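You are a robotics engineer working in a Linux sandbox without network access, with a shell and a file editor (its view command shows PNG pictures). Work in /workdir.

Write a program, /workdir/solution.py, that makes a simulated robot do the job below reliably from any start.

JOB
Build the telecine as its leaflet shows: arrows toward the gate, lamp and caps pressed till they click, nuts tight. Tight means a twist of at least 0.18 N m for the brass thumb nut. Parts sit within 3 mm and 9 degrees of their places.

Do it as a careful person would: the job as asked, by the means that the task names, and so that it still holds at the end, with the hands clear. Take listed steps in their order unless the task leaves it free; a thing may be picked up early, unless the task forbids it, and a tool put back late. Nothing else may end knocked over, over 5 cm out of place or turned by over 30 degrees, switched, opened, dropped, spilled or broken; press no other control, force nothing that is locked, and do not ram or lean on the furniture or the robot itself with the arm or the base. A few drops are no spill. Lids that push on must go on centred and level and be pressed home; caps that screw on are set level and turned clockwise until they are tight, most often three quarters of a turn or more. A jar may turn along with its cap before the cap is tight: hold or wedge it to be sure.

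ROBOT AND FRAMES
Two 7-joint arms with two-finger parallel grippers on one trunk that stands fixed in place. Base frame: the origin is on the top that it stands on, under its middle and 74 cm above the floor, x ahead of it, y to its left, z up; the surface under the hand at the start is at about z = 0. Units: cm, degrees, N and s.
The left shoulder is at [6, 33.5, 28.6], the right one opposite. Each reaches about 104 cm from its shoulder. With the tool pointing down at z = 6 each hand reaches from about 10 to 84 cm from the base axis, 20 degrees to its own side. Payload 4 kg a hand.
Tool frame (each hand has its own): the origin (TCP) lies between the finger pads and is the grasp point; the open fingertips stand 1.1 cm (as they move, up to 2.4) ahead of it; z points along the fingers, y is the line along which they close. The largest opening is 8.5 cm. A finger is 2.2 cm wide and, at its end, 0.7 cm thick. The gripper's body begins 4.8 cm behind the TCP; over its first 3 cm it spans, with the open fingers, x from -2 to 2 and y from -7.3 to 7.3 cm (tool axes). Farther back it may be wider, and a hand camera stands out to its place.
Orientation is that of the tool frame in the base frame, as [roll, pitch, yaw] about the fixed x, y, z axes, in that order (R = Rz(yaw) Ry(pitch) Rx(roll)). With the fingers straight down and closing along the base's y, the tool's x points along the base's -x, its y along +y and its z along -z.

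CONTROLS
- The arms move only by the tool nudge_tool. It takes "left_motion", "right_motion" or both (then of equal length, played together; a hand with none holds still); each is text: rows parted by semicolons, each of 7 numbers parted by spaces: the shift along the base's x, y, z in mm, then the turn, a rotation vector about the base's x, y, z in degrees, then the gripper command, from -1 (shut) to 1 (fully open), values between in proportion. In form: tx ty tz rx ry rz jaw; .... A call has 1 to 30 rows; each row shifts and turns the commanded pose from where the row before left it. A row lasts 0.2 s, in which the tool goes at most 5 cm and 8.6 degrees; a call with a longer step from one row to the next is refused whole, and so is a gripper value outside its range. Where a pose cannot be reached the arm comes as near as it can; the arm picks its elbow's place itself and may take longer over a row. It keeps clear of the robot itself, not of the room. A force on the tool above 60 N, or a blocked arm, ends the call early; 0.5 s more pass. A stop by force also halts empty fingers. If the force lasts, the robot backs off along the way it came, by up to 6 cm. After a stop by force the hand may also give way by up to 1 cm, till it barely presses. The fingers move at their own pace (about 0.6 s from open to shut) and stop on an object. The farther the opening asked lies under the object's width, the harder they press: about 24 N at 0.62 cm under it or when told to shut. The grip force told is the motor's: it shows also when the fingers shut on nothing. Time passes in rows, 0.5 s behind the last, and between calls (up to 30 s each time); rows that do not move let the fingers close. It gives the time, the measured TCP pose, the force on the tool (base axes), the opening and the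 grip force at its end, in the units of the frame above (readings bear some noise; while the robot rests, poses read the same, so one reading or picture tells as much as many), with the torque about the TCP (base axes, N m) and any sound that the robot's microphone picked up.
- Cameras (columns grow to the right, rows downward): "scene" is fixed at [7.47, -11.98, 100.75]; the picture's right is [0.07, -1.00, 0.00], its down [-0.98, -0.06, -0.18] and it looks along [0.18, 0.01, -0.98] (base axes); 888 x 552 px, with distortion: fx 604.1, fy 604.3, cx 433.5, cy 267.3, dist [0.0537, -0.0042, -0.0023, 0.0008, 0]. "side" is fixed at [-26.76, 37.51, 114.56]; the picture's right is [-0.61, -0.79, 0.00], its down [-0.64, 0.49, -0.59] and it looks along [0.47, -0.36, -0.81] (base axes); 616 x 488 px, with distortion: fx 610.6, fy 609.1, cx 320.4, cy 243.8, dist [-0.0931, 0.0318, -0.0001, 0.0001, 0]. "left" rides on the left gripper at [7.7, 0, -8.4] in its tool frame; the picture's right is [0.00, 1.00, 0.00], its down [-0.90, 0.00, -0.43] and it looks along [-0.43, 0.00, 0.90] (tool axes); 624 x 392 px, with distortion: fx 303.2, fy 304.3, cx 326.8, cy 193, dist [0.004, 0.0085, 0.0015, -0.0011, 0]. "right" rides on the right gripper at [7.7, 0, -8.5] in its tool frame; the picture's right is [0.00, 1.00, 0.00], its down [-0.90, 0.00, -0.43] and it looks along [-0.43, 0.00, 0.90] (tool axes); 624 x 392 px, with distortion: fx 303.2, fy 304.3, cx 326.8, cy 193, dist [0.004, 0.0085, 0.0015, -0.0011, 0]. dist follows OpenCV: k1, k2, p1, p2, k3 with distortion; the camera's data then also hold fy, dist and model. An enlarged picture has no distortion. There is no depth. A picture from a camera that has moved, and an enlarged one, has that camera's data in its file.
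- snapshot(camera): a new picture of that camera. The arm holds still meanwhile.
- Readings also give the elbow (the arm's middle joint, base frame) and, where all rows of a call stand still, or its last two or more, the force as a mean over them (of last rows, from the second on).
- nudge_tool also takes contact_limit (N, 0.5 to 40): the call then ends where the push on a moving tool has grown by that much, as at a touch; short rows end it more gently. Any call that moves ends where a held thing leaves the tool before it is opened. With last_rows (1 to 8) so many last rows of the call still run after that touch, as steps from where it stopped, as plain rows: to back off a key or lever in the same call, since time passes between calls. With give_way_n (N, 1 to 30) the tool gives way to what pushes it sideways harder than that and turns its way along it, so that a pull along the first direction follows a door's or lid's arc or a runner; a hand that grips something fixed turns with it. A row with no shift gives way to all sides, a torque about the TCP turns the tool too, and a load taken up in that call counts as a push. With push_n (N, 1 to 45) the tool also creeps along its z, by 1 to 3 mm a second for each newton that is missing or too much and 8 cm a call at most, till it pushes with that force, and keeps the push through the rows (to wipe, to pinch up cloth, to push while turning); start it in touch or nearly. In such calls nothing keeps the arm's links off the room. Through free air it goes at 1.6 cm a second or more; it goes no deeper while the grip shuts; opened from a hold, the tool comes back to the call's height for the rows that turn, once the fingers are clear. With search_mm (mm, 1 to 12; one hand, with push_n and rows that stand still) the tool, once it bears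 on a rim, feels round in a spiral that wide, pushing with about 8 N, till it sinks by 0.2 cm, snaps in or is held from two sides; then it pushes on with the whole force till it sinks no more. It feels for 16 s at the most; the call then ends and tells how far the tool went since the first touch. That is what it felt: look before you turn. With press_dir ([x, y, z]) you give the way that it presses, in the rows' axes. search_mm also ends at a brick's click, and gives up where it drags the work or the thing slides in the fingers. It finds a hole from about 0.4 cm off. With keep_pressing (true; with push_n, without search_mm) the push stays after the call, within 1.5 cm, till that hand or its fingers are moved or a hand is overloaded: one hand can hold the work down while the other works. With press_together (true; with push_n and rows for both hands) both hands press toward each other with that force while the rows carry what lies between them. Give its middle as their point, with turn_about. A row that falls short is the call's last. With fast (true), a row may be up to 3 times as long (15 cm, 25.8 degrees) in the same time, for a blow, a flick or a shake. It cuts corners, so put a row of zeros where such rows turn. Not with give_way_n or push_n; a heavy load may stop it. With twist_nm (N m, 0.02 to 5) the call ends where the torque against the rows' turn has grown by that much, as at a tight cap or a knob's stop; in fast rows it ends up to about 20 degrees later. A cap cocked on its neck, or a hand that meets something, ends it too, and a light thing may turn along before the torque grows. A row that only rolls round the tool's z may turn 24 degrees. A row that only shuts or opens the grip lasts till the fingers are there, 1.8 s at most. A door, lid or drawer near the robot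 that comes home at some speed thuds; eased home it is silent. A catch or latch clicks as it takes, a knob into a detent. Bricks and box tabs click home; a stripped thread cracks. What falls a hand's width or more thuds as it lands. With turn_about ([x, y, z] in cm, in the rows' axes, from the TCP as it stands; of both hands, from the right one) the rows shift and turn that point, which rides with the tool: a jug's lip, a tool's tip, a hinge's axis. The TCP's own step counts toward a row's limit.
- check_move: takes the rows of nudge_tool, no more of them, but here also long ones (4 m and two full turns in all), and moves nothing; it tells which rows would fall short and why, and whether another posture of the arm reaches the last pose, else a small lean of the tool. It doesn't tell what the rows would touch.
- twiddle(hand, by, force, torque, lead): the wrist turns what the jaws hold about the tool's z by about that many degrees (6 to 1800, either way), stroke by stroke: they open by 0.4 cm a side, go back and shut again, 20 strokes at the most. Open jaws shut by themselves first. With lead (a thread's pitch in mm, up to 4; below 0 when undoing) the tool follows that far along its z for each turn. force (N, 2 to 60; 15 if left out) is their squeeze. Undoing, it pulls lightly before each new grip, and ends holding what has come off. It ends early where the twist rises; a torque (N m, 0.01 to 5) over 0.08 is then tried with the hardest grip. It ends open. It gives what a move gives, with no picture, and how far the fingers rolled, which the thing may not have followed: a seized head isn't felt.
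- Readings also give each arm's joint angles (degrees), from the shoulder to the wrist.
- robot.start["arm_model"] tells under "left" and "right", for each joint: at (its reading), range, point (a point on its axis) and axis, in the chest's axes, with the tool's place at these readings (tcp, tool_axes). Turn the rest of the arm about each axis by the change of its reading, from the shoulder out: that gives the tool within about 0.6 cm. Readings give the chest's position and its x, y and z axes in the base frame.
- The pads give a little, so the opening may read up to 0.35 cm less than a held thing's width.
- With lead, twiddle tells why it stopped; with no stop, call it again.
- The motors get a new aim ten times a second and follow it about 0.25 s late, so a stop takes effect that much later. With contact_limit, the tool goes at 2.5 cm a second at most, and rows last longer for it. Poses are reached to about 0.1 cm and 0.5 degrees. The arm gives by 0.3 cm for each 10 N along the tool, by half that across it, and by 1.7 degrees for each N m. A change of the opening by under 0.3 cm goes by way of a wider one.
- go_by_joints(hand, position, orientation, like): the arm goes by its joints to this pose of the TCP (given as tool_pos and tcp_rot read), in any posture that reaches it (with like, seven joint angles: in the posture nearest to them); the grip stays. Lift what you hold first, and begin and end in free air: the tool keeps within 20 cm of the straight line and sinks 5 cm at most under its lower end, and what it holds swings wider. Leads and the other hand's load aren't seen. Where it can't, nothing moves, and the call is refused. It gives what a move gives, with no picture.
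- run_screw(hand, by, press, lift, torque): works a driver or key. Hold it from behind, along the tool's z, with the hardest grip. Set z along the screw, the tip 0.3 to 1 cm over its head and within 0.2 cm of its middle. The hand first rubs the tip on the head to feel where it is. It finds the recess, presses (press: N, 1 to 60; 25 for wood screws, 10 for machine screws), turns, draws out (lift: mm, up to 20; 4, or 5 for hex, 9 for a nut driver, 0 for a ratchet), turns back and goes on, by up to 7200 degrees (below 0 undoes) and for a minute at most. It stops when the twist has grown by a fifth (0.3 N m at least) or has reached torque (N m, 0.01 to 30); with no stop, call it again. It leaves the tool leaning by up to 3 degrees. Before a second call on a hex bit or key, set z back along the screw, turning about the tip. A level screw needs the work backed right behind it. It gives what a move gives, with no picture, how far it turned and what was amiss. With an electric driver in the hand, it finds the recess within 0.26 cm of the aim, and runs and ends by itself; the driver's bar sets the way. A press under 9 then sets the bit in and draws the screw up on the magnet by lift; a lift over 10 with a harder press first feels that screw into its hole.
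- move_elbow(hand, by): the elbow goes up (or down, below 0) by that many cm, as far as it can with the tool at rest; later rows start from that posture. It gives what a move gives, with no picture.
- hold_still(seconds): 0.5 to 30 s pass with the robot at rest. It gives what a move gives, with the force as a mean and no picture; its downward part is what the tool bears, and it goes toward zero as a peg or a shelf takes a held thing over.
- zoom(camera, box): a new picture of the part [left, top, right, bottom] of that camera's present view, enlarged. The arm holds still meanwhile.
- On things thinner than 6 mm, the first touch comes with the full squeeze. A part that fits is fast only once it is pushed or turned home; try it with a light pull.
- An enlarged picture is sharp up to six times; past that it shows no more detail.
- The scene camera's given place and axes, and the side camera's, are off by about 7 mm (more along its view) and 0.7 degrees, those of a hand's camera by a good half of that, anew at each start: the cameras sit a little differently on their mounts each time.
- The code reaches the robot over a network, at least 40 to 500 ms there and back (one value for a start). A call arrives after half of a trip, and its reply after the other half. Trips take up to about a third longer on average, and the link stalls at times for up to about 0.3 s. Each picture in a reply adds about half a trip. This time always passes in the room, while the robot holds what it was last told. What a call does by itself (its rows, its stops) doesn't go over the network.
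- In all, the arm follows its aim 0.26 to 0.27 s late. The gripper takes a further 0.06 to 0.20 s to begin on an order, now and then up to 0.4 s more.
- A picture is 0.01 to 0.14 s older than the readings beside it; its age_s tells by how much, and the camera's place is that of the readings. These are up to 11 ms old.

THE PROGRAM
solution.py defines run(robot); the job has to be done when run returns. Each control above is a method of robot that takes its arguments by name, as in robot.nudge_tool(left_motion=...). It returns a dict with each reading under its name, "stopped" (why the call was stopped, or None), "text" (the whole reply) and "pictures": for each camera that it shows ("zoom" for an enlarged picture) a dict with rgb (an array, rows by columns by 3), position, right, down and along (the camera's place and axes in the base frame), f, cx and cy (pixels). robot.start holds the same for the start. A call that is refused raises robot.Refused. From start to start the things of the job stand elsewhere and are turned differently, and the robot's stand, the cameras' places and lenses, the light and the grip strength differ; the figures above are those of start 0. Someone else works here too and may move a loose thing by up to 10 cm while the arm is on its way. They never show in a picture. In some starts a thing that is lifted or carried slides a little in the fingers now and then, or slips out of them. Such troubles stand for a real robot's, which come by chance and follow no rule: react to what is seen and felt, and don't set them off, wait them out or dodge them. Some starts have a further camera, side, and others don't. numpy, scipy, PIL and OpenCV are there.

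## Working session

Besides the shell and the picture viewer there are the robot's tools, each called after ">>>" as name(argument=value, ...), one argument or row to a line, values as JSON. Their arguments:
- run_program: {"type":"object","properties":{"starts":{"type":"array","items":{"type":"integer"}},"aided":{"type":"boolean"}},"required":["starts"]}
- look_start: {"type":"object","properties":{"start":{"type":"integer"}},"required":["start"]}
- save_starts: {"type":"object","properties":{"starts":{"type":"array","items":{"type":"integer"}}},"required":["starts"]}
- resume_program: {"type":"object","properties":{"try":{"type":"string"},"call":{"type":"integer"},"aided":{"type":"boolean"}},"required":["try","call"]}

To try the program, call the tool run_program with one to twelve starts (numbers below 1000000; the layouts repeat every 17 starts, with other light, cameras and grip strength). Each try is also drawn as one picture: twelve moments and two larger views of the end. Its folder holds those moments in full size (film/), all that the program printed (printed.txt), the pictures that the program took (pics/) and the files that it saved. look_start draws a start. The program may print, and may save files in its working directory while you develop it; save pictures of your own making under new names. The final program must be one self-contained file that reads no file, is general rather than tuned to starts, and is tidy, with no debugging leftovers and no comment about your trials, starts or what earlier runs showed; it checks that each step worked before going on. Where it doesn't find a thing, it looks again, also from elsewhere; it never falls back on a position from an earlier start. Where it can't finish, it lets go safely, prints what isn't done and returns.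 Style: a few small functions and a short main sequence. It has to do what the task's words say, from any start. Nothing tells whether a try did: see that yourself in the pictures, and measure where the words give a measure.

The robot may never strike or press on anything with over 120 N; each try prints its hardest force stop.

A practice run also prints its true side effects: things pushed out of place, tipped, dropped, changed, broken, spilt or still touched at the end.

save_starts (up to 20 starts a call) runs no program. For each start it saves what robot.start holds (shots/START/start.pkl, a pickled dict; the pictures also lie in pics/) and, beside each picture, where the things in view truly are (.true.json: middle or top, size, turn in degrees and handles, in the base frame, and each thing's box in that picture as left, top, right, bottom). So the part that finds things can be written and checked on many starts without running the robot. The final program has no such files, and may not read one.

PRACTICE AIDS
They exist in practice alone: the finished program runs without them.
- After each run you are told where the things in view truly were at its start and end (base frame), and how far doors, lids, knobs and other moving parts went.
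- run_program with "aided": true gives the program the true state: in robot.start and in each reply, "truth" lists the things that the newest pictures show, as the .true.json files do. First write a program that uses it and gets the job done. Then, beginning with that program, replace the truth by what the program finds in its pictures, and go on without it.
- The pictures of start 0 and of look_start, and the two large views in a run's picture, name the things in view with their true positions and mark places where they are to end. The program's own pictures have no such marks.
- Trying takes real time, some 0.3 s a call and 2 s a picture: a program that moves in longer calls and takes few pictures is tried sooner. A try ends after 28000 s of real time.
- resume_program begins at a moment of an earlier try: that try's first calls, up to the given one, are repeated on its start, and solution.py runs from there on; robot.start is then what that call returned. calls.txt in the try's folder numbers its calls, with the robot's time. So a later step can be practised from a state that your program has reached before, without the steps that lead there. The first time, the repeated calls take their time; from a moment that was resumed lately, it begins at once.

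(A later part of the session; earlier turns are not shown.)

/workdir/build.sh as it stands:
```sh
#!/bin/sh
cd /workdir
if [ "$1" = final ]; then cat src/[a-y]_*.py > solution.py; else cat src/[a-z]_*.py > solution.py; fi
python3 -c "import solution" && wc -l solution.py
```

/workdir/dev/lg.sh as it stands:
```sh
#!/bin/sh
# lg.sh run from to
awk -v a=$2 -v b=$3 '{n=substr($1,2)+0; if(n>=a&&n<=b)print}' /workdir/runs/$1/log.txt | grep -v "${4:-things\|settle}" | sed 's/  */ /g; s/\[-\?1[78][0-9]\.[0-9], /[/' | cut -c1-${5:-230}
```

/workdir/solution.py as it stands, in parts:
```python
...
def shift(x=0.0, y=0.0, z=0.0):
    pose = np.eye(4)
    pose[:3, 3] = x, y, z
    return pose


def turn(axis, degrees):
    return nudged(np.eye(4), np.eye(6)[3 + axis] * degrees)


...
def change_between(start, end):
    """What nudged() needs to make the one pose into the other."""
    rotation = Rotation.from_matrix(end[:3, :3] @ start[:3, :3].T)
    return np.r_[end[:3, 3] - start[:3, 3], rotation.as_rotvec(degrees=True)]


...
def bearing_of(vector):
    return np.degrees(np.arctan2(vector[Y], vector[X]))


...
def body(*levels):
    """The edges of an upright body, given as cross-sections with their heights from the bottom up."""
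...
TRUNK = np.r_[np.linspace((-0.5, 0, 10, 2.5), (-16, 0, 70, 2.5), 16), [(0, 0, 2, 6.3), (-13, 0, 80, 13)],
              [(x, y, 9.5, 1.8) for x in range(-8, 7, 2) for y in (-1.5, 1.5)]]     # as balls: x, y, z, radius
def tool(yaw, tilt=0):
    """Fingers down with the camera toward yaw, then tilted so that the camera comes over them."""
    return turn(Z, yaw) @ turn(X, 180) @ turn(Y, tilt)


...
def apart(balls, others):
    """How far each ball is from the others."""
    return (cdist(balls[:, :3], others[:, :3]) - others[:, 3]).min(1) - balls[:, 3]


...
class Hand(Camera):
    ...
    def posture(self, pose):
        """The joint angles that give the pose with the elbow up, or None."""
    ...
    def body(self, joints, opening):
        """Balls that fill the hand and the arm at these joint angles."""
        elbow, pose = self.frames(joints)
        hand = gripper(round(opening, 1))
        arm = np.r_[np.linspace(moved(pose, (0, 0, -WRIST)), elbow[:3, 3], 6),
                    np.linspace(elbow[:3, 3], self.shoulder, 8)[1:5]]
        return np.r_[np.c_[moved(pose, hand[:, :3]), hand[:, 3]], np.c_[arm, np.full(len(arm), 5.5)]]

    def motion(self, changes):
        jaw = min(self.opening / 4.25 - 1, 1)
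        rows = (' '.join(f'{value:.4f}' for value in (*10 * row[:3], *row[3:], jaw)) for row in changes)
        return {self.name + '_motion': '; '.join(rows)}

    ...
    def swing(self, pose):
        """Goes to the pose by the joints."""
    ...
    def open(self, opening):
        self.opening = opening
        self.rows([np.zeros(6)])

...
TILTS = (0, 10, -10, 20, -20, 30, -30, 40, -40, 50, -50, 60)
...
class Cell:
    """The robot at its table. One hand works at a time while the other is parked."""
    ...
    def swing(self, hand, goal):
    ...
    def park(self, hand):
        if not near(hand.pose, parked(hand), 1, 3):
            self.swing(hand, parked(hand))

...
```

```bash
cd /workdir && sh dev/lg.sh 021_start139 330 356 "things\|settle\|  deck\|  fit" 420; echo; sh dev/lg.sh 021_start156 290 422 "things\|settle\|  deck\|  fit\|lift\|/open" 400
```

```text
[335 840] . r push_in/push [40.56, -16.08, 7.93] [20.0, 88.3] F [-1.6, -1.3, 7.1] w 2.6 34.1 
[336 842] . r let_go/open [40.56, -16.08, 7.93] [19.9, 88.3] F [0.3, -0.2, 0.9] w 3.39 0.1 
[337 843] . r lift/move [40.45, -16.17, 10.22] [19.8, 88.3] F [0.0, 0.2, -0.4] w 3.39 0.0 
[338 844] . r lift/move [40.56, -15.24, 14.82] [19.8, 88.3] F [0.4, 0.1, 0.3] w 3.39 0.1 
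[340 844] DONE green lens block (0, -4.4, 5.8, 0)
[342 850] . r swing/swing [9.57, -43.71, 14.93] [30.1, 0.0] F [0.4, -0.1, -0.7] w 3.39 0.0 q[-28. 11. 2. 143. 18. 54. 16.]
[344 851] . r close_look/open [9.61, -43.72, 14.93] [30.1, 0.0] F [0.2, 0.4, -0.7] w 4.98 0.1 
[346 851] SEEN blue lamp block [ 5.73 -43.36 1.4 ] -> [ 5.89 -43.54 1.6 ] y6.5 t0.0 [0. 0. 1.] 41.7 0.95 TRUE ([5.9, -43.5, 1.6], -174.0, 0)
[346 851] PLAN blue lamp block right [ 7.16 -43.4 3.56] y6.5 t-50.0 -> [36.5 5. 1.6] y165.0 t0.0
[347 855] . r swing/swing [12.37, -42.77, 15.02] [50.1, 6.7] F [-0.3, -1.5, -0.1] w 4.98 0.1 q[-13. 30. 0. 132. 17. 67. 7.]
[348 855] CHECK right hand would fall short: row 4, 5, 6 (row 4: the arm would meet the robot's body; short by 1.2 cm and 0.0 degrees; no clear posture reaches the last pose from here; it does with the tool turned by [10.0, 1.0, -11.0] degrees about the base axes)
[348 855] PRINT Setback: the right hand does not reach down there.
[350 858] . r swing/swing [9.9, -43.57, 15.02] [30.2, -0.1] F [-0.3, 0.5, 0.1] w 4.98 0.0 q[-28. 11. 1. 142. 17. 55. 16.]
[352 859] . r close_look/open [9.92, -43.57, 15.02] [30.2, 0.0] F [-0.8, 0.8, 0.2] w 4.98 0.0 
[354 859] SEEN blue lamp block [ 5.75 -43.37 1.4 ] -> [ 5.88 -43.53 1.6 ] y6.5 t0.0 [0. 0. 1.] 41.0 0.94 TRUE ([5.9, -43.5, 1.6], -174.0, 0)
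[354 859] PRINT Setback: no hand can take the blue lamp block.
[356 863] . r swing/swing [9.92, -43.57, 15.02] [30.2, 0.0] F [0.2, -0.2, 0.1] w 4.98 0.0 q[-28. 11. 1. 142. 17. 55. 16.]

[290 722] . r swing/swing [19.97, -45.39, 15.0] [10.1, 44.8] F [0.2, 0.5, 0.0] w 2.19 0.1 q[-19. 1. 7. 142. 14. 41. 60.]
[294 724] SEEN green lens block [ 18.63 -46.83 1.4 ] -> [ 18.84 -46.66 1.6 ] y-5.5 t0.0 [0. 0. 1.] 31.2 0.98 TRUE ([18.8, -46.7, 1.6], -5.0, 0)
[294 724] PLAN green lens block left [ 18.94 -45.6 3.71] y84.5 t-40.0 -> [36.5 5. 1.6] y-60.0 t0.0
[294 724] ROUTE 2 ends [9.44 6.69 3.24] [39.5 21.52 4.93] least [9.44 6.69 3.1 ]
[295 738] . r swing/swing [33.66, -17.0, 44.99] [0.0, -59.8] F [-0.1, -0.5, 0.7] w 5.02 0.0 q[ 14. 2. -17. 79. 1. 100. -90.]
[296 740] . r swing/swing [34.97, -46.56, 45.0] [0.4, -115.0] F [1.0, 0.1, -0.2] w 5.02 0.1 q[-15. 1. 11. 79. -0. 100. -89.]
[296 740] ROUTE 2 ends [41.71 21.21 5.93] [10.79 14.25 14.53] least [10.79 14.25 4.18]
[297 746] . l swing/swing [35.5, 11.46, 40.54] [-0.3, -17.3] F [-0.5, 0.4, 0.8] w 8.52 0.0 q[ 37. 7. -1. 80. 2. 93. -21.]
[298 752] . l swing/swing [35.97, -23.67, 20.07] [0.0, -148.6] F [-0.3, -0.3, -0.9] w 8.52 0.1 q[61. 52. -3. 46. 2. 83. 85.]
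[300 755] . l swing/swing [36.34, -9.65, 20.06] [-0.2, -103.8] F [-0.1, 0.0, -0.1] w 8.52 0.0 q[54. 34. -1. 80. 0. 66. 49.]
[302 759] . l swing/swing [36.01, -23.63, 19.97] [0.2, -58.8] F [0.4, -0.3, 0.0] w 8.52 0.0 q[62. 52. 1. 45. -1. 83. -3.]
[304 762] . l swing/swing [36.34, -9.65, 20.05] [-0.1, -13.9] F [-0.2, -0.3, 0.3] w 8.52 0.0 q[ 55. 34. 1. 80. -1. 66. -40.]
[306 765] . l swing/swing [36.07, -16.63, 19.97] [-0.1, 31.2] F [-0.3, 0.7, -0.5] w 8.52 0.0 q[ 59. 42. 1. 65. -1. 73. -90.]
[308 771] . l swing/swing [19.34, -41.28, 15.01] [39.8, 84.6] F [-0.6, 0.5, 0.3] w 8.52 0.0 q[ 74. 48. -1. 78. -39. 21. -126.]
[313 779] . l pick_up/move [18.94, -45.53, 3.62] [39.8, 84.6] F [-0.1, -0.6, -0.4] w 3.68 0.0 
[317 784] . l pick_up/move [19.15, -41.04, 15.0] [40.1, 84.6] F [0.3, -1.3, -1.1] w 0.0 24.1 
[317 784] PRINT Setback: the green lens block has slipped out.
[322 787] ROUTE 2 ends [9.97 2.92 9.97] [41.67 21.52 5.92] least [9.97 2.92 2.25]
[323 794] . l swing/swing [37.96, 33.01, 45.01] [-0.2, 90.0] F [-0.1, -0.9, 0.1] w 8.5 0.0 q[ 6. 1. 6. 79. 0. 100. -90.]
[324 796] . l swing/swing [35.01, 46.6, 44.99] [0.1, 114.8] F [0.3, -0.3, -0.8] w 8.5 0.1 q[ -7. 1. 19. 79. -0. 100. -89.]
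[324 796] ROUTE 2 ends [39.58 21.16 4.95] [10. 3.89 6.73] least [10. 3.89 2.03]
[325 801] . r swing/swing [25.23, -42.26, 46.02] [6.5, -66.3] F [-0.1, -0.3, 0.7] w 5.02 0.1 q[-20. -6. 4. 85. 2. 111. -42.]
[326 804] . r swing/swing [15.51, -38.01, 15.0] [19.9, -15.0] F [0.6, -1.2, 0.8] w 5.02 0.1 q[-19. 5. 3. 142. 3. 53. 5.]
[330 806] SEEN green lens block [ 12.78 -37.26 1.4 ] -> [ 12.71 -37.28 1.3 ] y59.2 t90.0 [ 1. -0. 0.] 13.4 0.97 TRUE ([12.7, -37.3, 1.3], -13.0, 90)
[332 809] . r swing/swing [15.44, -38.02, 15.0] [19.9, -15.0] F [0.6, 0.4, -0.3] w 5.02 0.1 q[-19. 5. 3. 142. 3. 53. 5.]
[336 810] SEEN green lens block [ 12.75 -37.26 1.4 ] -> [ 12.69 -37.28 1.3 ] y77.7 t-0.0 [-0. -1. 0.] 13.4 0.96 TRUE ([12.7, -37.3, 1.3], -13.0, 90)
[336 810] PLAN green lens block right [ 13.73 -37.5 2.76] y-12.3 t-40.0 -> [36.5 5. 1.3] y-150.0 t-0.0
[337 815] . r swing/swing [18.34, -38.5, 14.98] [40.0, -12.3] F [-0.6, 0.1, -0.2] w 5.02 0.0 q[-16. 26. 2. 126. 3. 68. 4.]
[342 823] . r pick_up/move [13.79, -37.44, 2.87] [40.0, -12.8] F [0.4, 0.6, 0.0] w 3.7 0.1 
[346 829] . r pick_up/move [17.95, -38.59, 13.99] [39.8, -12.8] F [-0.2, -0.6, 0.9] w 0.0 23.7 q[-17. 27. 1. 127. 3. 66. 3.] stopped in row 6 (right hand): the held thing left the tool; the commanded pose is now the measured one
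[346 829] PRINT Setback: the green lens block has slipped out.
[351 834] . r swing/swing [17.68, -39.37, 14.98] [20.1, -0.2] F [0.2, -1.1, -0.6] w 8.51 0.1 q[-18. 8. -2. 138. 7. 53. 11.]
[355 836] SEEN green lens block [ 14.8 -39.24 1.4 ] -> [ 14.86 -39.22 1.3 ] y-129.0 t0.0 [0. 1. 0.] 23.2 0.92 TRUE ([14.8, -39.2, 1.3], -129.0, 90)
[357 839] . r swing/swing [17.7, -39.27, 14.97] [20.2, -0.2] F [0.5, -0.4, 0.6] w 5.04 0.1 q[-17. 8. -2. 138. 7. 53. 10.]
[361 840] SEEN green lens block [ 14.79 -39.23 1.4 ] -> [ 14.86 -39.19 1.3 ] y-127.6 t0.0 [0. 1. 0.] 23.5 0.96 TRUE ([14.8, -39.2, 1.3], -129.0, 90)
[361 840] PLAN green lens block left [ 15.49 -38.37 2.73] y52.4 t-40.0 -> [36.5 5. 1.3] y-135.0 t-0.0
[361 840] ROUTE 2 ends [10.26 5.85 7.1 ] [39.53 21.52 4.93] least [10.26 5.85 2.33]
[362 848] . r swing/swing [26.28, -42.93, 38.03] [5.5, -59.7] F [0.2, 0.1, 0.2] w 5.04 0.1 q[-18. -5. 3. 99. 4. 96. -38.]
[363 852] . r swing/swing [34.97, -46.55, 44.97] [0.0, -115.0] F [0.4, -0.3, -0.1] w 5.04 0.1 q[-21. 1. 5. 79. -0. 100. -90.]
[363 852] ROUTE 2 ends [41.73 21.09 5.95] [ 9.19 2.99 14.16] least [9.19 2.99 5.01]
[364 854] . l swing/swing [38.01, 32.93, 44.96] [0.0, 89.9] F [0.5, -0.7, -0.1] w 8.5 0.1 q[ 6. 1. 6. 79. -0. 100. -90.]
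[365 858] . l swing/swing [18.38, -34.64, 14.96] [40.0, 52.4] F [0.6, -0.5, 0.0] w 8.5 0.0 q[ 64. 48. -1. 76. -50. 47. -84.]
[366 858] CHECK left hand would fall short: row 4, 5, 6 (row 4: the arm would meet the robot's body; short by 0.7 cm and 0.0 degrees; no clear posture reaches the last pose from here; it does with the tool turned by [-7.0, 26.0, -14.0] degrees about the base axes)
[366 858] PRINT Setback: the left hand does not reach down there.
[367 858] ROUTE 2 ends [ 9.05 3.05 14.42] [41.67 21.52 5.92] least [9.05 3.05 4.96]
[368 863] . l swing/swing [37.99, 33.08, 45.03] [0.1, 90.1] F [-0.2, -0.2, 0.6] w 8.5 0.1 q[ 4. 1. 4. 79. -0. 100. -90.]
[369 865] . l swing/swing [34.98, 46.53, 44.99] [0.0, 114.8] F [0.3, -0.5, -0.6] w 8.5 0.2 q[ -9. 1. 17. 79. -0. 100. -89.]
[369 865] ROUTE 2 ends [39.52 21.37 4.88] [10.28 5.76 7.31] least [10.28 5.76 2.37]
[370 869] . r swing/swing [26.32, -42.91, 38.0] [5.5, -59.2] F [-0.4, -0.5, -0.2] w 5.04 0.1 q[-18. -5. 3. 99. 4. 96. -38.]
[371 872] . r swing/swing [17.67, -39.17, 14.98] [20.2, 0.1] F [0.3, 0.2, -0.3] w 5.04 0.3 q[-16. 8. 0. 138. 7. 53. 11.]
[375 873] SEEN green lens block [ 14.79 -39.22 1.4 ] -> [ 14.84 -39.19 1.3 ] y-127.5 t0.0 [0. 1. 0.] 22.7 0.93 TRUE ([14.8, -39.2, 1.3], -129.0, 90)
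[375 873] PLAN green lens block left [ 15.71 -38.06 2.58] y-127.5 t50.0 -> [36.5 5. 1.3] y-60.0 t-90.0
[375 873] ROUTE 2 ends [10.3 5.76 7.19] [39.53 21.52 4.93] least [10.3 5.76 2.37]
[376 881] . r swing/swing [26.35, -42.86, 38.02] [5.7, -59.3] F [0.9, 0.3, 0.3] w 5.04 0.1 q[-16. -5. 4. 99. 4. 96. -38.]
[377 884] . r swing/swing [35.02, -46.46, 45.0] [-0.2, -114.8] F [0.9, 0.6, 0.2] w 5.04 0.1 q[-19. 1. 6. 79. 0. 100. -90.]
[377 884] ROUTE 2 ends [41.72 21.16 5.95] [11.3 3.9 15.48] least [11.3 3.9 2.95]
[378 890] . l swing/swing [27.06, 6.47, 38.03] [150.7, -3.7, -20.7] F [0.0, 0.3, 0.7] w 8.5 0.1 q[ 25. -5. 0. 105. -30. 76. 3.]
[379 897] . l swing/swing [19.16, -33.53, 14.95] [-50.2, -127.3] F [0.0, -0.6, 0.1] w 8.5 0.0 q[ 59. 49. -1. 83. -68. 49. 116.]
[380 897] CHECK left hand would fall short: row 5, 6 (row 5: the arm would meet the robot's body; short by 1.0 cm and 0.0 degrees; no clear posture reaches the last pose from here; it does with the tool turned by [-9.0, 24.0, -16.0] degrees about the base axes)
[380 897] PRINT Setback: the left hand does not reach down there.
[381 897] ROUTE 2 ends [11.72 3.93 15.49] [41.67 21.52 5.92] least [11.72 3.93 2.74]
[382 904] . l swing/swing [27.09, 6.52, 37.97] [147.1, -3.9, -20.1] F [-0.3, -0.7, 0.0] w 8.5 0.0 q[ 27. -5. 5. 107. -34. 75. 7.]
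[383 910] . l swing/swing [35.02, 46.57, 44.97] [0.1, 115.2] F [-0.3, 0.0, -0.5] w 8.5 0.1 q[ -7. 1. 19. 80. -0. 100. -89.]
[383 910] ROUTE 2 ends [39.53 21.24 4.95] [10.38 5.74 7.31] least [10.38 5.74 2.41]
[384 914] . r swing/swing [26.33, -42.84, 38.01] [5.2, -59.2] F [-0.3, -0.2, -0.3] w 5.04 0.1 q[-16. -5. 4. 99. 4. 96. -38.]
[385 918] . r swing/swing [17.62, -39.14, 14.98] [20.0, -0.2] F [0.8, -0.1, -0.5] w 5.04 0.0 q[-14. 8. 2. 139. 7. 53. 11.]
[389 919] SEEN green lens block [ 14.8 -39.21 1.4 ] -> [ 14.86 -39.18 1.3 ] y-127.5 t0.0 [0. 1. 0.] 23.1 0.95 TRUE ([14.8, -39.2, 1.3], -129.0, 90)
[389 919] PLAN green lens block left [ 15.35 -38.54 2.8 ] y-127.5 t30.0 -> [36.5 5. 1.3] y30.0 t0.0
[389 919] ROUTE 2 ends [10.36 5.74 7.2 ] [39.53 21.52 4.93] least [10.36 5.74 2.39]
[390 926] . r swing/swing [26.36, -42.85, 37.96] [5.6, -59.4] F [0.6, 0.9, 0.4] w 5.04 0.1 q[-15. -5. 6. 99. 4. 96. -38.]
[391 929] . r swing/swing [34.96, -46.57, 45.0] [-0.3, -114.7] F [0.1, -0.6, 0.0] w 5.04 0.0 q[-18. 1. 7. 79. 0. 100. -89.]
[391 929] ROUTE 2 ends [41.68 21.09 5.9 ] [11.16 2.12 11.74] least [11.16 2.12 3.44]
[392 934] . l swing/swing [26.28, 5.5, 37.96] [167.2, -4.8, -12.3] F [0.1, -0.4, 0.2] w 8.5 0.0 q[ 40. -4. -6. 99. -9. 75. -31.]
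[393 940] . l swing/swing [17.52, -35.64, 14.98] [-29.9, -127.2] F [0.3, -0.5, 0.2] w 8.5 0.1 q[ 69. 50. -2. 67. -31. 51. 75.]
[394 940] CHECK left hand would fall short: row 3, 4, 5, 6 (row 3: the arm would meet the robot's body; short by 2.2 cm and 0.0 degrees; no clear posture reaches the last pose from here)
[394 940] PRINT Setback: the left hand does not reach down there.
[395 940] ROUTE 2 ends [11.16 2.19 12.05] [42.14 21.52 5.92] least [11.16 2.19 2.03]
[396 947] . l swing/swing [26.23, 5.46, 30.03] [163.3, -3.7, -11.5] F [-0.3, 0.9, 0.6] w 8.5 0.1 q[ 44. -3. 2. 113. -14. 59. -24.]
[397 951] . l swing/swing [35.01, 46.57, 45.03] [0.2, 115.0] F [0.0, -0.3, -1.1] w 8.5 0.0 q[ 7. 1. 33. 80. -1. 100. -89.]
[397 951] ROUTE 2 ends [39.58 21.34 4.94] [10.38 5.76 7.32] least [10.38 5.76 2.4 ]
[398 956] . r swing/swing [26.29, -42.9, 38.0] [5.4, -59.4] F [0.7, -0.1, -0.1] w 5.04 0.2 q[-15. -5. 6. 99. 4. 96. -38.]
[399 959] . r swing/swing [17.64, -39.18, 15.02] [19.9, 0.1] F [0.1, 1.0, -0.7] w 5.04 0.1 q[-14. 8. 3. 139. 6. 53. 12.]
[403 960] SEEN green lens block [ 14.78 -39.25 1.4 ] -> [ 14.85 -39.21 1.3 ] y-128.8 t0.0 [0. 1. 0.] 23.0 0.94 TRUE ([14.8, -39.2, 1.3], -129.0, 90)
[403 960] PLAN green lens block left [ 15.19 -38.78 2.8 ] y51.2 t-20.0 -> [36.5 5. 1.3] y-135.0 t-0.0
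[403 960] ROUTE 2 ends [10.41 5.66 7.2 ] [39.53 21.52 4.93] least [10.41 5.66 2.39]
[404 967] . r swing/swing [26.33, -42.88, 38.03] [5.8, -59.0] F [-0.3, -0.2, 0.3] w 5.04 0.1 q[-21. -5. 1. 99. 3. 96. -37.]
[405 970] . r swing/swing [35.05, -46.5, 44.99] [-0.1, -114.8] F [1.0, 0.4, 0.3] w 5.04 0.1 q[-23. 2. 2. 79. 0. 100. -90.]
[405 970] ROUTE 2 ends [42.15 20.93 5.99] [10.99 0.78 10.12] least [10.99 0.78 5.96]
[406 973] . l swing/swing [33.67, 16.96, 44.99] [-0.2, 60.1] F [-0.6, -0.1, 1.0] w 8.5 0.0 q[ 34. 1. 4. 79. 0. 100. -90.]
[407 973] REFUSED go_by_joints {'hand': 'left', 'position': array([ 16.8, -36.8, 15. ]), 'orientation': array([-180. , 20. , 51.2]), 'like': array([ 74.2, 53.8, 0. , 53.4, -18.4, 62.1, -118.3])} it found no way there; nothing moved
[407 973] ROUTE 2 ends [40.84 20.65 14.93] [10.99 0.78 10.12] least [10.99 0.78 10.12]
[408 975] . l swing/swing [33.69, 16.99, 45.0] [-0.1, 60.2] F [0.4, 0.3, 0.2] w 8.5 0.0 q[ 34. 1. 4. 79. 0. 100. -90.]
[409 975] REFUSED go_by_joints {'hand': 'left', 'position': array([ 16.8, -36.8, 15. ]), 'orientation': array([-180. , 20. , 51.2]), 'like': array([ 74.2, 53.8, 0. , 53.4, -18.4, 62.1, -118.3])} it found no way there; nothing moved
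[409 975] ROUTE 2 ends [40.84 20.65 14.92] [10.99 0.78 10.12] least [10.99 0.78 10.12]
[410 977] . l swing/swing [33.69, 16.99, 45.0] [-0.1, 60.2] F [0.8, -0.2, 0.4] w 8.5 0.0 q[ 34. 1. 4. 79. 0. 100. -90.]
[411 977] REFUSED go_by_joints {'hand': 'left', 'position': array([ 16.8, -36.8, 15. ]), 'orientation': array([-180. , 20. , 51.2]), 'like': array([ 74.2, 53.8, 0. , 53.4, -18.4, 62.1, -118.3])} it found no way there; nothing moved
[411 977] ROUTE 2 ends [40.84 20.65 14.92] [10.99 0.78 10.12] least [10.99 0.78 10.12]
[412 979] . l swing/swing [33.69, 16.99, 45.0] [-0.1, 60.2] F [-0.3, -0.3, -1.5] w 8.5 0.1 q[ 34. 1. 4. 79. 0. 100. -90.]
[413 979] REFUSED go_by_joints {'hand': 'left', 'position': array([ 16.8, -36.8, 15. ]), 'orientation': array([-180. , 20. , 51.2]), 'like': array([ 74.2, 53.8, 0. , 53.4, -18.4, 62.1, -118.3])} it found no way there; nothing moved
[413 979] PRINT Setback: the left arm found no way.
[415 983] . l swing/swing [34.98, 46.5, 44.93] [0.1, 115.1] F [-0.4, -0.5, -0.5] w 8.5 0.0 q[ 4. 1. 30. 80. -0. 100. -89.]
[415 983] ROUTE 2 ends [39.58 21.56 4.92] [10.14 5.76 7.29] least [10.14 5.76 2.38]
[416 987] . r swing/swing [26.38, -42.85, 37.99] [5.5, -59.4] F [-0.3, 0.2, 0.1] w 5.04 0.0 q[-20. -5. 1. 99. 4. 96. -38.]
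[417 990] . r swing/swing [17.62, -39.19, 15.0] [19.9, -0.1] F [0.0, -0.3, -1.2] w 5.04 0.0 q[-18. 8. -2. 139. 7. 53. 10.]
[421 991] SEEN green lens block [ 14.81 -39.23 1.4 ] -> [ 14.88 -39.18 1.3 ] y-127.6 t0.0 [0. 1. 0.] 23.1 0.95 TRUE ([14.8, -39.2, 1.3], -129.0, 90)
[421 991] PRINT Setback: no hand can take the green lens block.
```

```bash
cd /workdir && ./build.sh final && cat > dev/x_probe2.py <<'E'


import pickle
def run(robot):
    cell = Cell(robot); rng = np.random.default_rng(1); out = []
    for h in cell.hands: cell.park(h)
    for hand, centre, what, home in ((cell.hands[1], (6, -33), 'own', (25, -25, 15)), (cell.hands[0], (6, -33), 'other', (22, -22, 15)), (cell.hands[0], (1, 0), 'trunk', (20, 10, 15))):
        other = cell.other(hand); cell.park(other)
        hand.swing(shift(*home) @ tool(bearing_of(np.subtract(home, hand.shoulder))))
        hand.open(4)
        obstacle = dict(own=hand.column, other=np.r_[other.column, other.body(other.joints, 8.5)], trunk=TRUNK)[what]
        n = 0
        while n < 260:
            a = rng.uniform(-110, 110); r = rng.uniform(6, 14)
            pose = shift(*centre, rng.choice([3, 3, 3.5, 8, 15])) @ turn(Z, a) @ shift(r) @ tool(rng.uniform(0, 360), rng.choice(TILTS))
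            q = hand.posture(pose)
            if q is None: continue
            balls = hand.body(q, 4)[:-5]; g = apart(balls, obstacle)
            if not -1 < g.min() < 3.5 or (balls[:, 2] - balls[:, 3]).min() < 0: continue
            text = robot.check_move(**hand.motion([change_between(hand.aim, pose) / 2] * 2))['text']
            out.append(dict(what=what, pose=pose, q=q, gap=g.min(), ball=g.argmin(), text=text, hand=hand.name)); n += 1
    pickle.dump(out, open('probe.pkl', 'wb'))
E
cat dev/x_probe2.py >> solution.py
```

```text
1441 solution.py
```

>>> run_program(
  starts=[13],
  aided=true,
)

```text
start 13: the program ran to its end; ended at 238 s after 791 calls; force stops 0; side effects: none; picture: runs/022_start13/film.png
truly, at the start (base frame, cm): telecine base middle [31.5, -3.0, 4.1], turned -90.0 degrees; white guide roller middle [29.3, 28.9, 1.2], turned -12.0 degrees; orange cleaning roller middle [11.8, 1.8, 1.2], turned -159.0 degrees; steel sprocket middle [19.5, 16.2, 1.2], turned -178.0 degrees; white guide roller middle [19.1, 22.9, 1.2], turned 91.0 degrees; orange cleaning roller middle [46.1, 3.8, 1.2], turned -2.0 degrees; steel sprocket middle [44.3, 18.2, 1.2], turned -178.0 degrees; red film gate middle [43.3, -7.8, 2.0], turned 96.0 degrees; green lens block middle [46.0, -19.1, 1.6], turned 12.0 degrees; black roller cap middle [34.3, -31.0, 0.8], turned 103.0 degrees; brass thumb nut middle [19.1, 6.5, 0.7], turned -175.0 degrees; black roller cap middle [41.8, -23.7, 0.8], turned -31.0 degrees; brass thumb nut middle [35.9, 15.1, 0.7], turned -129.0 degrees; blue lamp block middle [18.3, -11.7, 1.6], turned -83.0 degrees; black trackball ring middle [42.0, 39.5, 0.9], turned 90.0 degrees; white trackball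 ring middle [33.0, 39.5, 0.9], turned 90.0 degrees
truly, at the end (base frame, cm): telecine base middle [31.5, -3.0, 4.1], turned -90.0 degrees; white guide roller middle [29.3, 28.9, 1.2], turned -12.0 degrees; orange cleaning roller middle [11.8, 1.8, 1.2], turned -159.0 degrees; steel sprocket middle [19.5, 16.2, 1.2], turned -178.0 degrees; white guide roller middle [19.1, 22.9, 1.2], turned 91.0 degrees; orange cleaning roller middle [46.1, 3.8, 1.2], turned -2.0 degrees; steel sprocket middle [44.3, 18.2, 1.2], turned -178.0 degrees; red film gate middle [43.3, -7.8, 2.0], turned 96.0 degrees; green lens block middle [46.0, -19.1, 1.6], turned 12.0 degrees; black roller cap middle [34.3, -31.0, 0.8], turned 103.0 degrees; brass thumb nut middle [19.1, 6.5, 0.7], turned -175.0 degrees; black roller cap middle [41.8, -23.7, 0.8], turned -31.0 degrees; brass thumb nut middle [35.9, 15.1, 0.7], turned -129.0 degrees; blue lamp block middle [18.3, -11.7, 1.6], turned -83.0 degrees; grey trackball ring middle [24.0, 39.5, 0.9], turned 90.0 degrees; white trackball ring middle [33.0, 39.5, 0.9], turned 90.0 degrees
```

```bash
cd /workdir && ls && cat build.sh && wc -l src/*.py && cat src/e_plan.py
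```

```text
build.sh
dev
pics
runs
shots
solution.py
src
src_012
src_020
src_mid
start0
view
#!/bin/sh
cd /workdir
if [ "$1" = final ]; then cat src/[a-y]_*.py > solution.py; else cat src/[a-z]_*.py > solution.py; fi
python3 -c "import solution" && wc -l solution.py
  214 src/a_models.py
  300 src/b_vision.py
  125 src/c_room.py
  179 src/d_hand.py
  229 src/e_plan.py
  394 src/f_work.py
   62 src/z_debug.py
 1503 total
# ---------------------------------------------------------------- planning

HOVER = 15.0        # height of the TCP between places
PLAY = 1.1          # how much wider than a part the fingers open
YAWS = range(0, 360, 15)
TILTS = (0, 10, -10, 20, -20, 30, -30, 40, -40, 50, -50, 60)


def above(pose):
    """Where the tool waits over a pose; a tilted one also draws back."""
    rise = max(HOVER - pose[Z, 3], 0)
    return shift(*-0.6 * rise * pose[:2, Z], rise) @ pose


def tilt_cost(pose):
    return 50 * (1 + pose[Z, Z]) + 20 * abs(pose[Z, X])


def lookout(hand, bearing):
    """A pose high over the table, at a bearing from the shoulder that counts outward."""
    return shift(*hand.shoulder[:2], 45) @ turn(Z, hand.side * bearing) @ shift(x=32) @ tool(90 * hand.side)


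def parked(hand):
    return lookout(hand, 25)


def waypoints(hand, goal):
    """Poses by which a hand may get round what stands between it and the goal."""
    halfway = placed((hand.pose + goal)[:3, 3] / 2, hand.frames((hand.joints + hand.posture(goal)) / 2)[1])
    yield from (shift(z=rise) @ halfway for rise in (0, 8, 16))
    yield from (lookout(hand, bearing) for bearing in (0, -30, 30))
    for pose in (hand.pose, goal):
        yield placed((*pose[:2, 3], 30), pose)
        yield shift(*pose[:2, 3], 43) @ tool(bearing_of(pose[:3, X]))
        yield lookout(hand, hand.side * bearing_of(pose[:3, 3] - hand.shoulder))


def grips(part, tilt, angles):
    """Tool poses in the part's frame that grip it at that tilt, each with a way in which it can be set down.

    A part that is not upright can be set down with the tool tilted the other way, which turns it by a quarter.
    """
    kind, up = part.kind, part.pose[Z, :3]
    frames = [turn(Z, angle) for angle in angles]
    for frame, roll in product(frames + [frames[0] @ turn(Y, angle) for angle in (90, -90)], range(0, 360, 90)):
        closing, rest = frame[:3, X], (frame @ turn(X, roll)).T
        if abs(closing @ up) > 0.5 or kind.uprightness(rest) < kind.uprightness(part.pose) - 0.8:
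            continue
        sideways = unit(np.cross(up, closing))
        grip = placed((0, 0, 0), np.c_[sideways, closing, np.cross(sideways, closing)]) @ turn(Y, tilt)
        if (rest @ grip)[Z, Z] < -0.45:
            tip = 0.7 * grip[:3, Z]
            for way_up in (unit(up - closing * (closing @ up)), rest[Z, :3]):
                spread = 1.3 * abs(closing @ up) + 1.1 * abs(grip[:3, X] @ way_up) - kind.extent(way_up) / 2
                height = spread + kind.tip if way_up[Z] > 0.9 else max(spread + 0.25, -0.7)
                tip += way_up * (height - tip @ way_up)
            yield placed(tip, grip) @ shift(z=-fingertip(kind.extent(closing))), rest


class Planner:
    """Judges poses of one hand among the things on the table, while the other arm is at those joint angles."""

    def __init__(self, table, hand, other, joints, without=None):
        self.table, self.hand, self.solids, self.costs = table, hand, table.solids(without), {}
        self.robot = np.r_[TRUNK, other.column, other.body(joints, 8.5)]

    def gaps(self, joints, opening):
        """The distances of the arm from small things, from the robot itself and from large things."""
        balls = self.hand.body(joints, opening)
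        fore = balls[:-5]
        return (np.minimum(self.table.gaps(fore, self.solids), fore[:, Z] - 1.3 * fore[:, 3] + 0.5),
                np.r_[apart(balls, self.robot), apart(fore, self.hand.column)], self.table.headroom(fore))

    def cost(self, pose, opening):
        """How awkward it is to come down to the pose from above; infinite where that can't be done."""
        key = (opening, *(pose.round(2) + 0).flat)
        if key not in self.costs:
            postures = list(map(self.hand.posture, np.linspace(pose, above(pose), 4 if pose[Z, 3] < HOVER else 1)))
            if (any(joints is None for joints in postures) or np.ptp(postures, axis=0).max() > 70
                    or any(near(above(pose), bad, 2, 12) for bad in self.hand.refused)):
                self.costs[key] = np.inf
            else:
                outside = -self.table.room_at(moved(pose, [(0, 0, -WRIST)]))[0]
                stretch = norm(pose[:2, 3] - self.hand.shoulder[:2]) - 48
                self.costs[key] = (max(self.strain(joints, opening) for joints in postures)
                                   + np.clip(outside / 2, 0, 6) + max(stretch / 4, 0))
        return self.costs[key]

    def strain(self, joints, opening):
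        small, robot, large = self.gaps(joints, opening)
        if small.min() < 0.1 or robot.min() < 0.4 or large.min() < -1:
            return np.inf
        return (0.4 * np.exp(-small / 0.6).sum() + 8 / (robot.min() - 0.39) + 24 * np.exp(-large.min() / 1.3)
                + 2 * np.sum((joints / JOINT_LIMITS) ** 8) + abs(joints - self.hand.joints)[-1] / 150)

    def approach(self, pose, width):
        """The cost of coming down around a part of that width, and the opening for it, narrow only if it must be."""
        cost = self.cost(pose, width + PLAY)
        return (cost, width + PLAY) if cost < np.inf else (self.cost(pose, width + 0.4) + 40, width + 0.5)

    def can_stand_up(self, lying):
        """Tells whether the hand can come at a part that lies on its side from the end that belongs on top."""
        return any(self.cost(shift(*lying[:2, 3], 3.5) @ tool(bearing_of(-tilt * lying[:3, Z]), tilt), 5) < np.inf
                   for tilt in (40, -40))

    def best(self, poses, opening):
        """The cost of the least awkward pose, with its index."""
        return min((self.cost(pose, opening), index) for index, pose in enumerate(poses))

    def route(self, goal, barred):
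        """The poses by which the arm best swings to the goal, the first of them not a barred one; none if it can't."""
        def least_gaps(joints):
            return [gaps.min() for gaps in self.gaps(joints, max(hand.width, 3))]

        def toll(start, end):
            joints = np.linspace(postures[start], postures[end], 20)
            gaps = np.min(list(map(least_gaps, joints)), 0) + 0.5
            if any(gaps < needed) or start == 0 and any(near(stops[end], bad, 1, 3) for bad in barred):
                return np.inf
            return 1 + np.ptp(joints, axis=0).max() / 400 + 5 * sum((wanted - gaps).clip(0))

        hand = self.hand
        stops = [hand.pose, goal, *(pose for pose in waypoints(hand, goal) if hand.posture(pose) is not None)]
        postures = [hand.joints, *map(hand.posture, stops[1:])]
        wanted, needed = np.minimum([(2.5, 3, 2.5), (1, 1, 0)], np.minimum(*map(least_gaps, postures[:2])))
        if toll(0, 1) < 2:
            return [goal]
        tolls = squareform([toll(*leg) for leg in combinations(range(len(stops)), 2)])
        _, onward = shortest_path(tolls, indices=1, return_predecessors=True)
        route, index = [], 0
        while (index := onward[index]) >= 0:
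            route.append(stops[index])
        return route


class Cell:
    """The robot at its table. One hand works at a time while the other is parked."""

    def __init__(self, robot):
        self.robot, self.table, self.scene = robot, Table(), Camera(robot, 'scene')
        self.hands = [Hand(robot, 'left'), Hand(robot, 'right')]
        self.working = self.hands[0]
        self.deck_views = []        # the hand, its pose and its picture for each view by which the deck was measured
        for picture in robot.start['pictures'].values():
            self.table.take_in(View(picture, np.eye(4)))

    def other(self, hand):
        return self.hands[hand is self.hands[0]]

    def planner(self, hand, without=None):
        other = self.other(hand)
        return Planner(self.table, hand, other, other.posture(parked(other)), without)

    def change_cost(self, hand):
        return 2 * (hand is not self.working) + 2 * (not hand.calibrated) if hand.usable else np.inf

    def swing(self, hand, goal):
        other, barred = self.other(hand), []
        while len(barred) < 4 and (route := Planner(self.table, hand, other, other.joints).route(goal, barred)):
            try:
                for pose in route:
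                    hand.swing(pose)
                return
            except self.robot.Refused:
                barred.append(pose)
        hand.refused.append(goal)
        raise Setback(f'the {hand.name} arm found no way')

    def park(self, hand):
        if not near(hand.pose, parked(hand), 1, 3):
            self.swing(hand, parked(hand))

    def travel(self, hand, goal):
        self.park(self.other(hand))
        self.working = hand
        self.swing(hand, goal)

    def reach(self, poses_at, opening, without=None):
        """The best hand and the best of the poses that poses_at(yaw, tilt) gives."""
        best = (np.inf, None, None)
        for tilt, hand in product(TILTS, self.hands):
            extra = tilt_cost(tool(0, tilt)) + self.change_cost(hand)
            if extra < best[0]:
                poses = [poses_at(yaw, tilt) for yaw in YAWS]
                cost, index = self.planner(hand, without).best(poses, opening)
                best = min(best, (cost + extra, hand, poses[index]), key=itemgetter(0))
        if best[1] is None:
            raise Setback('no hand reaches the place')
        return best[1:]

    def carry(self, planners, part, goals_for, angles, care):
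        """The cheapest way to take a part to one of goals_for(rest): cost, hand, grip and goal."""
        best, kind = (np.inf, None, None, None), part.kind
        for tilt, hand in product(TILTS, self.hands):
            extra = care * tilt_cost(tool(0, tilt)) + self.change_cost(hand)
            for grip, rest in grips(part, tilt, angles) if extra < best[0] else ():
                pose, width = part.pose @ grip, kind.extent(grip[:3, Y])
                askew = 0 if kind.round else abs(grip[Y, Y]) * (3 + 60 * abs(grip[X, Y]))
                cost = extra + askew + 30 * abs(pose[Z, Y]) + 50 * (1 - kind.uprightness(rest))
                cost += planners[hand].approach(pose, width)[0] if cost < best[0] else 0
                if cost < best[0] and (goals := goals_for(rest)):
                    more, index = planners[hand].best([goal @ grip for goal in goals], width + 0.8)
                    best = min(best, (cost + more, hand, grip, goals[index]), key=itemgetter(0))
        return best

    def plan(self, part, seat):
        """Hand and grip for a part, and the pose to set it down in first where it can't go straight to its seat."""
        def to_seat(thing):
            return self.carry(planners, thing, lambda _: self.table.seat_poses(kind, seat), kind.grips, 1)

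        def at_place(rest):
            return [goal for goal in kind.resting(place, rest)
                    if abs(goal[Z, Z]) > 0.9 or any(planner.can_stand_up(goal) for planner in planners.values())]

        planners = {hand: self.planner(hand, part) for hand in self.hands}
        kind, best, upright = part.kind, (np.inf,), part.pose[Z, Z] > 0.999
        if upright and part.at[Z] < DECK[Z]:
            best = (*to_seat(part)[:3], None)
        angles = YAWS if upright and not kind.round else kind.grips
        for place in self.table.free_places(self.hands, part) if best[0] > 22 else ():
            cost, hand, grip, goal = self.carry(planners, part, at_place, angles, 0.15)
            if cost < np.inf:
                standing = replace(part, pose=goal if goal[Z, Z] > 0.9 else kind.resting(place, TOP)[0])
                best = min(best, (0.5 * cost + to_seat(standing)[0], hand, grip, goal), key=itemgetter(0))
        if best[0] == np.inf:
            raise Setback(f'no hand can take the {kind.name}')
        return best[1:]
```

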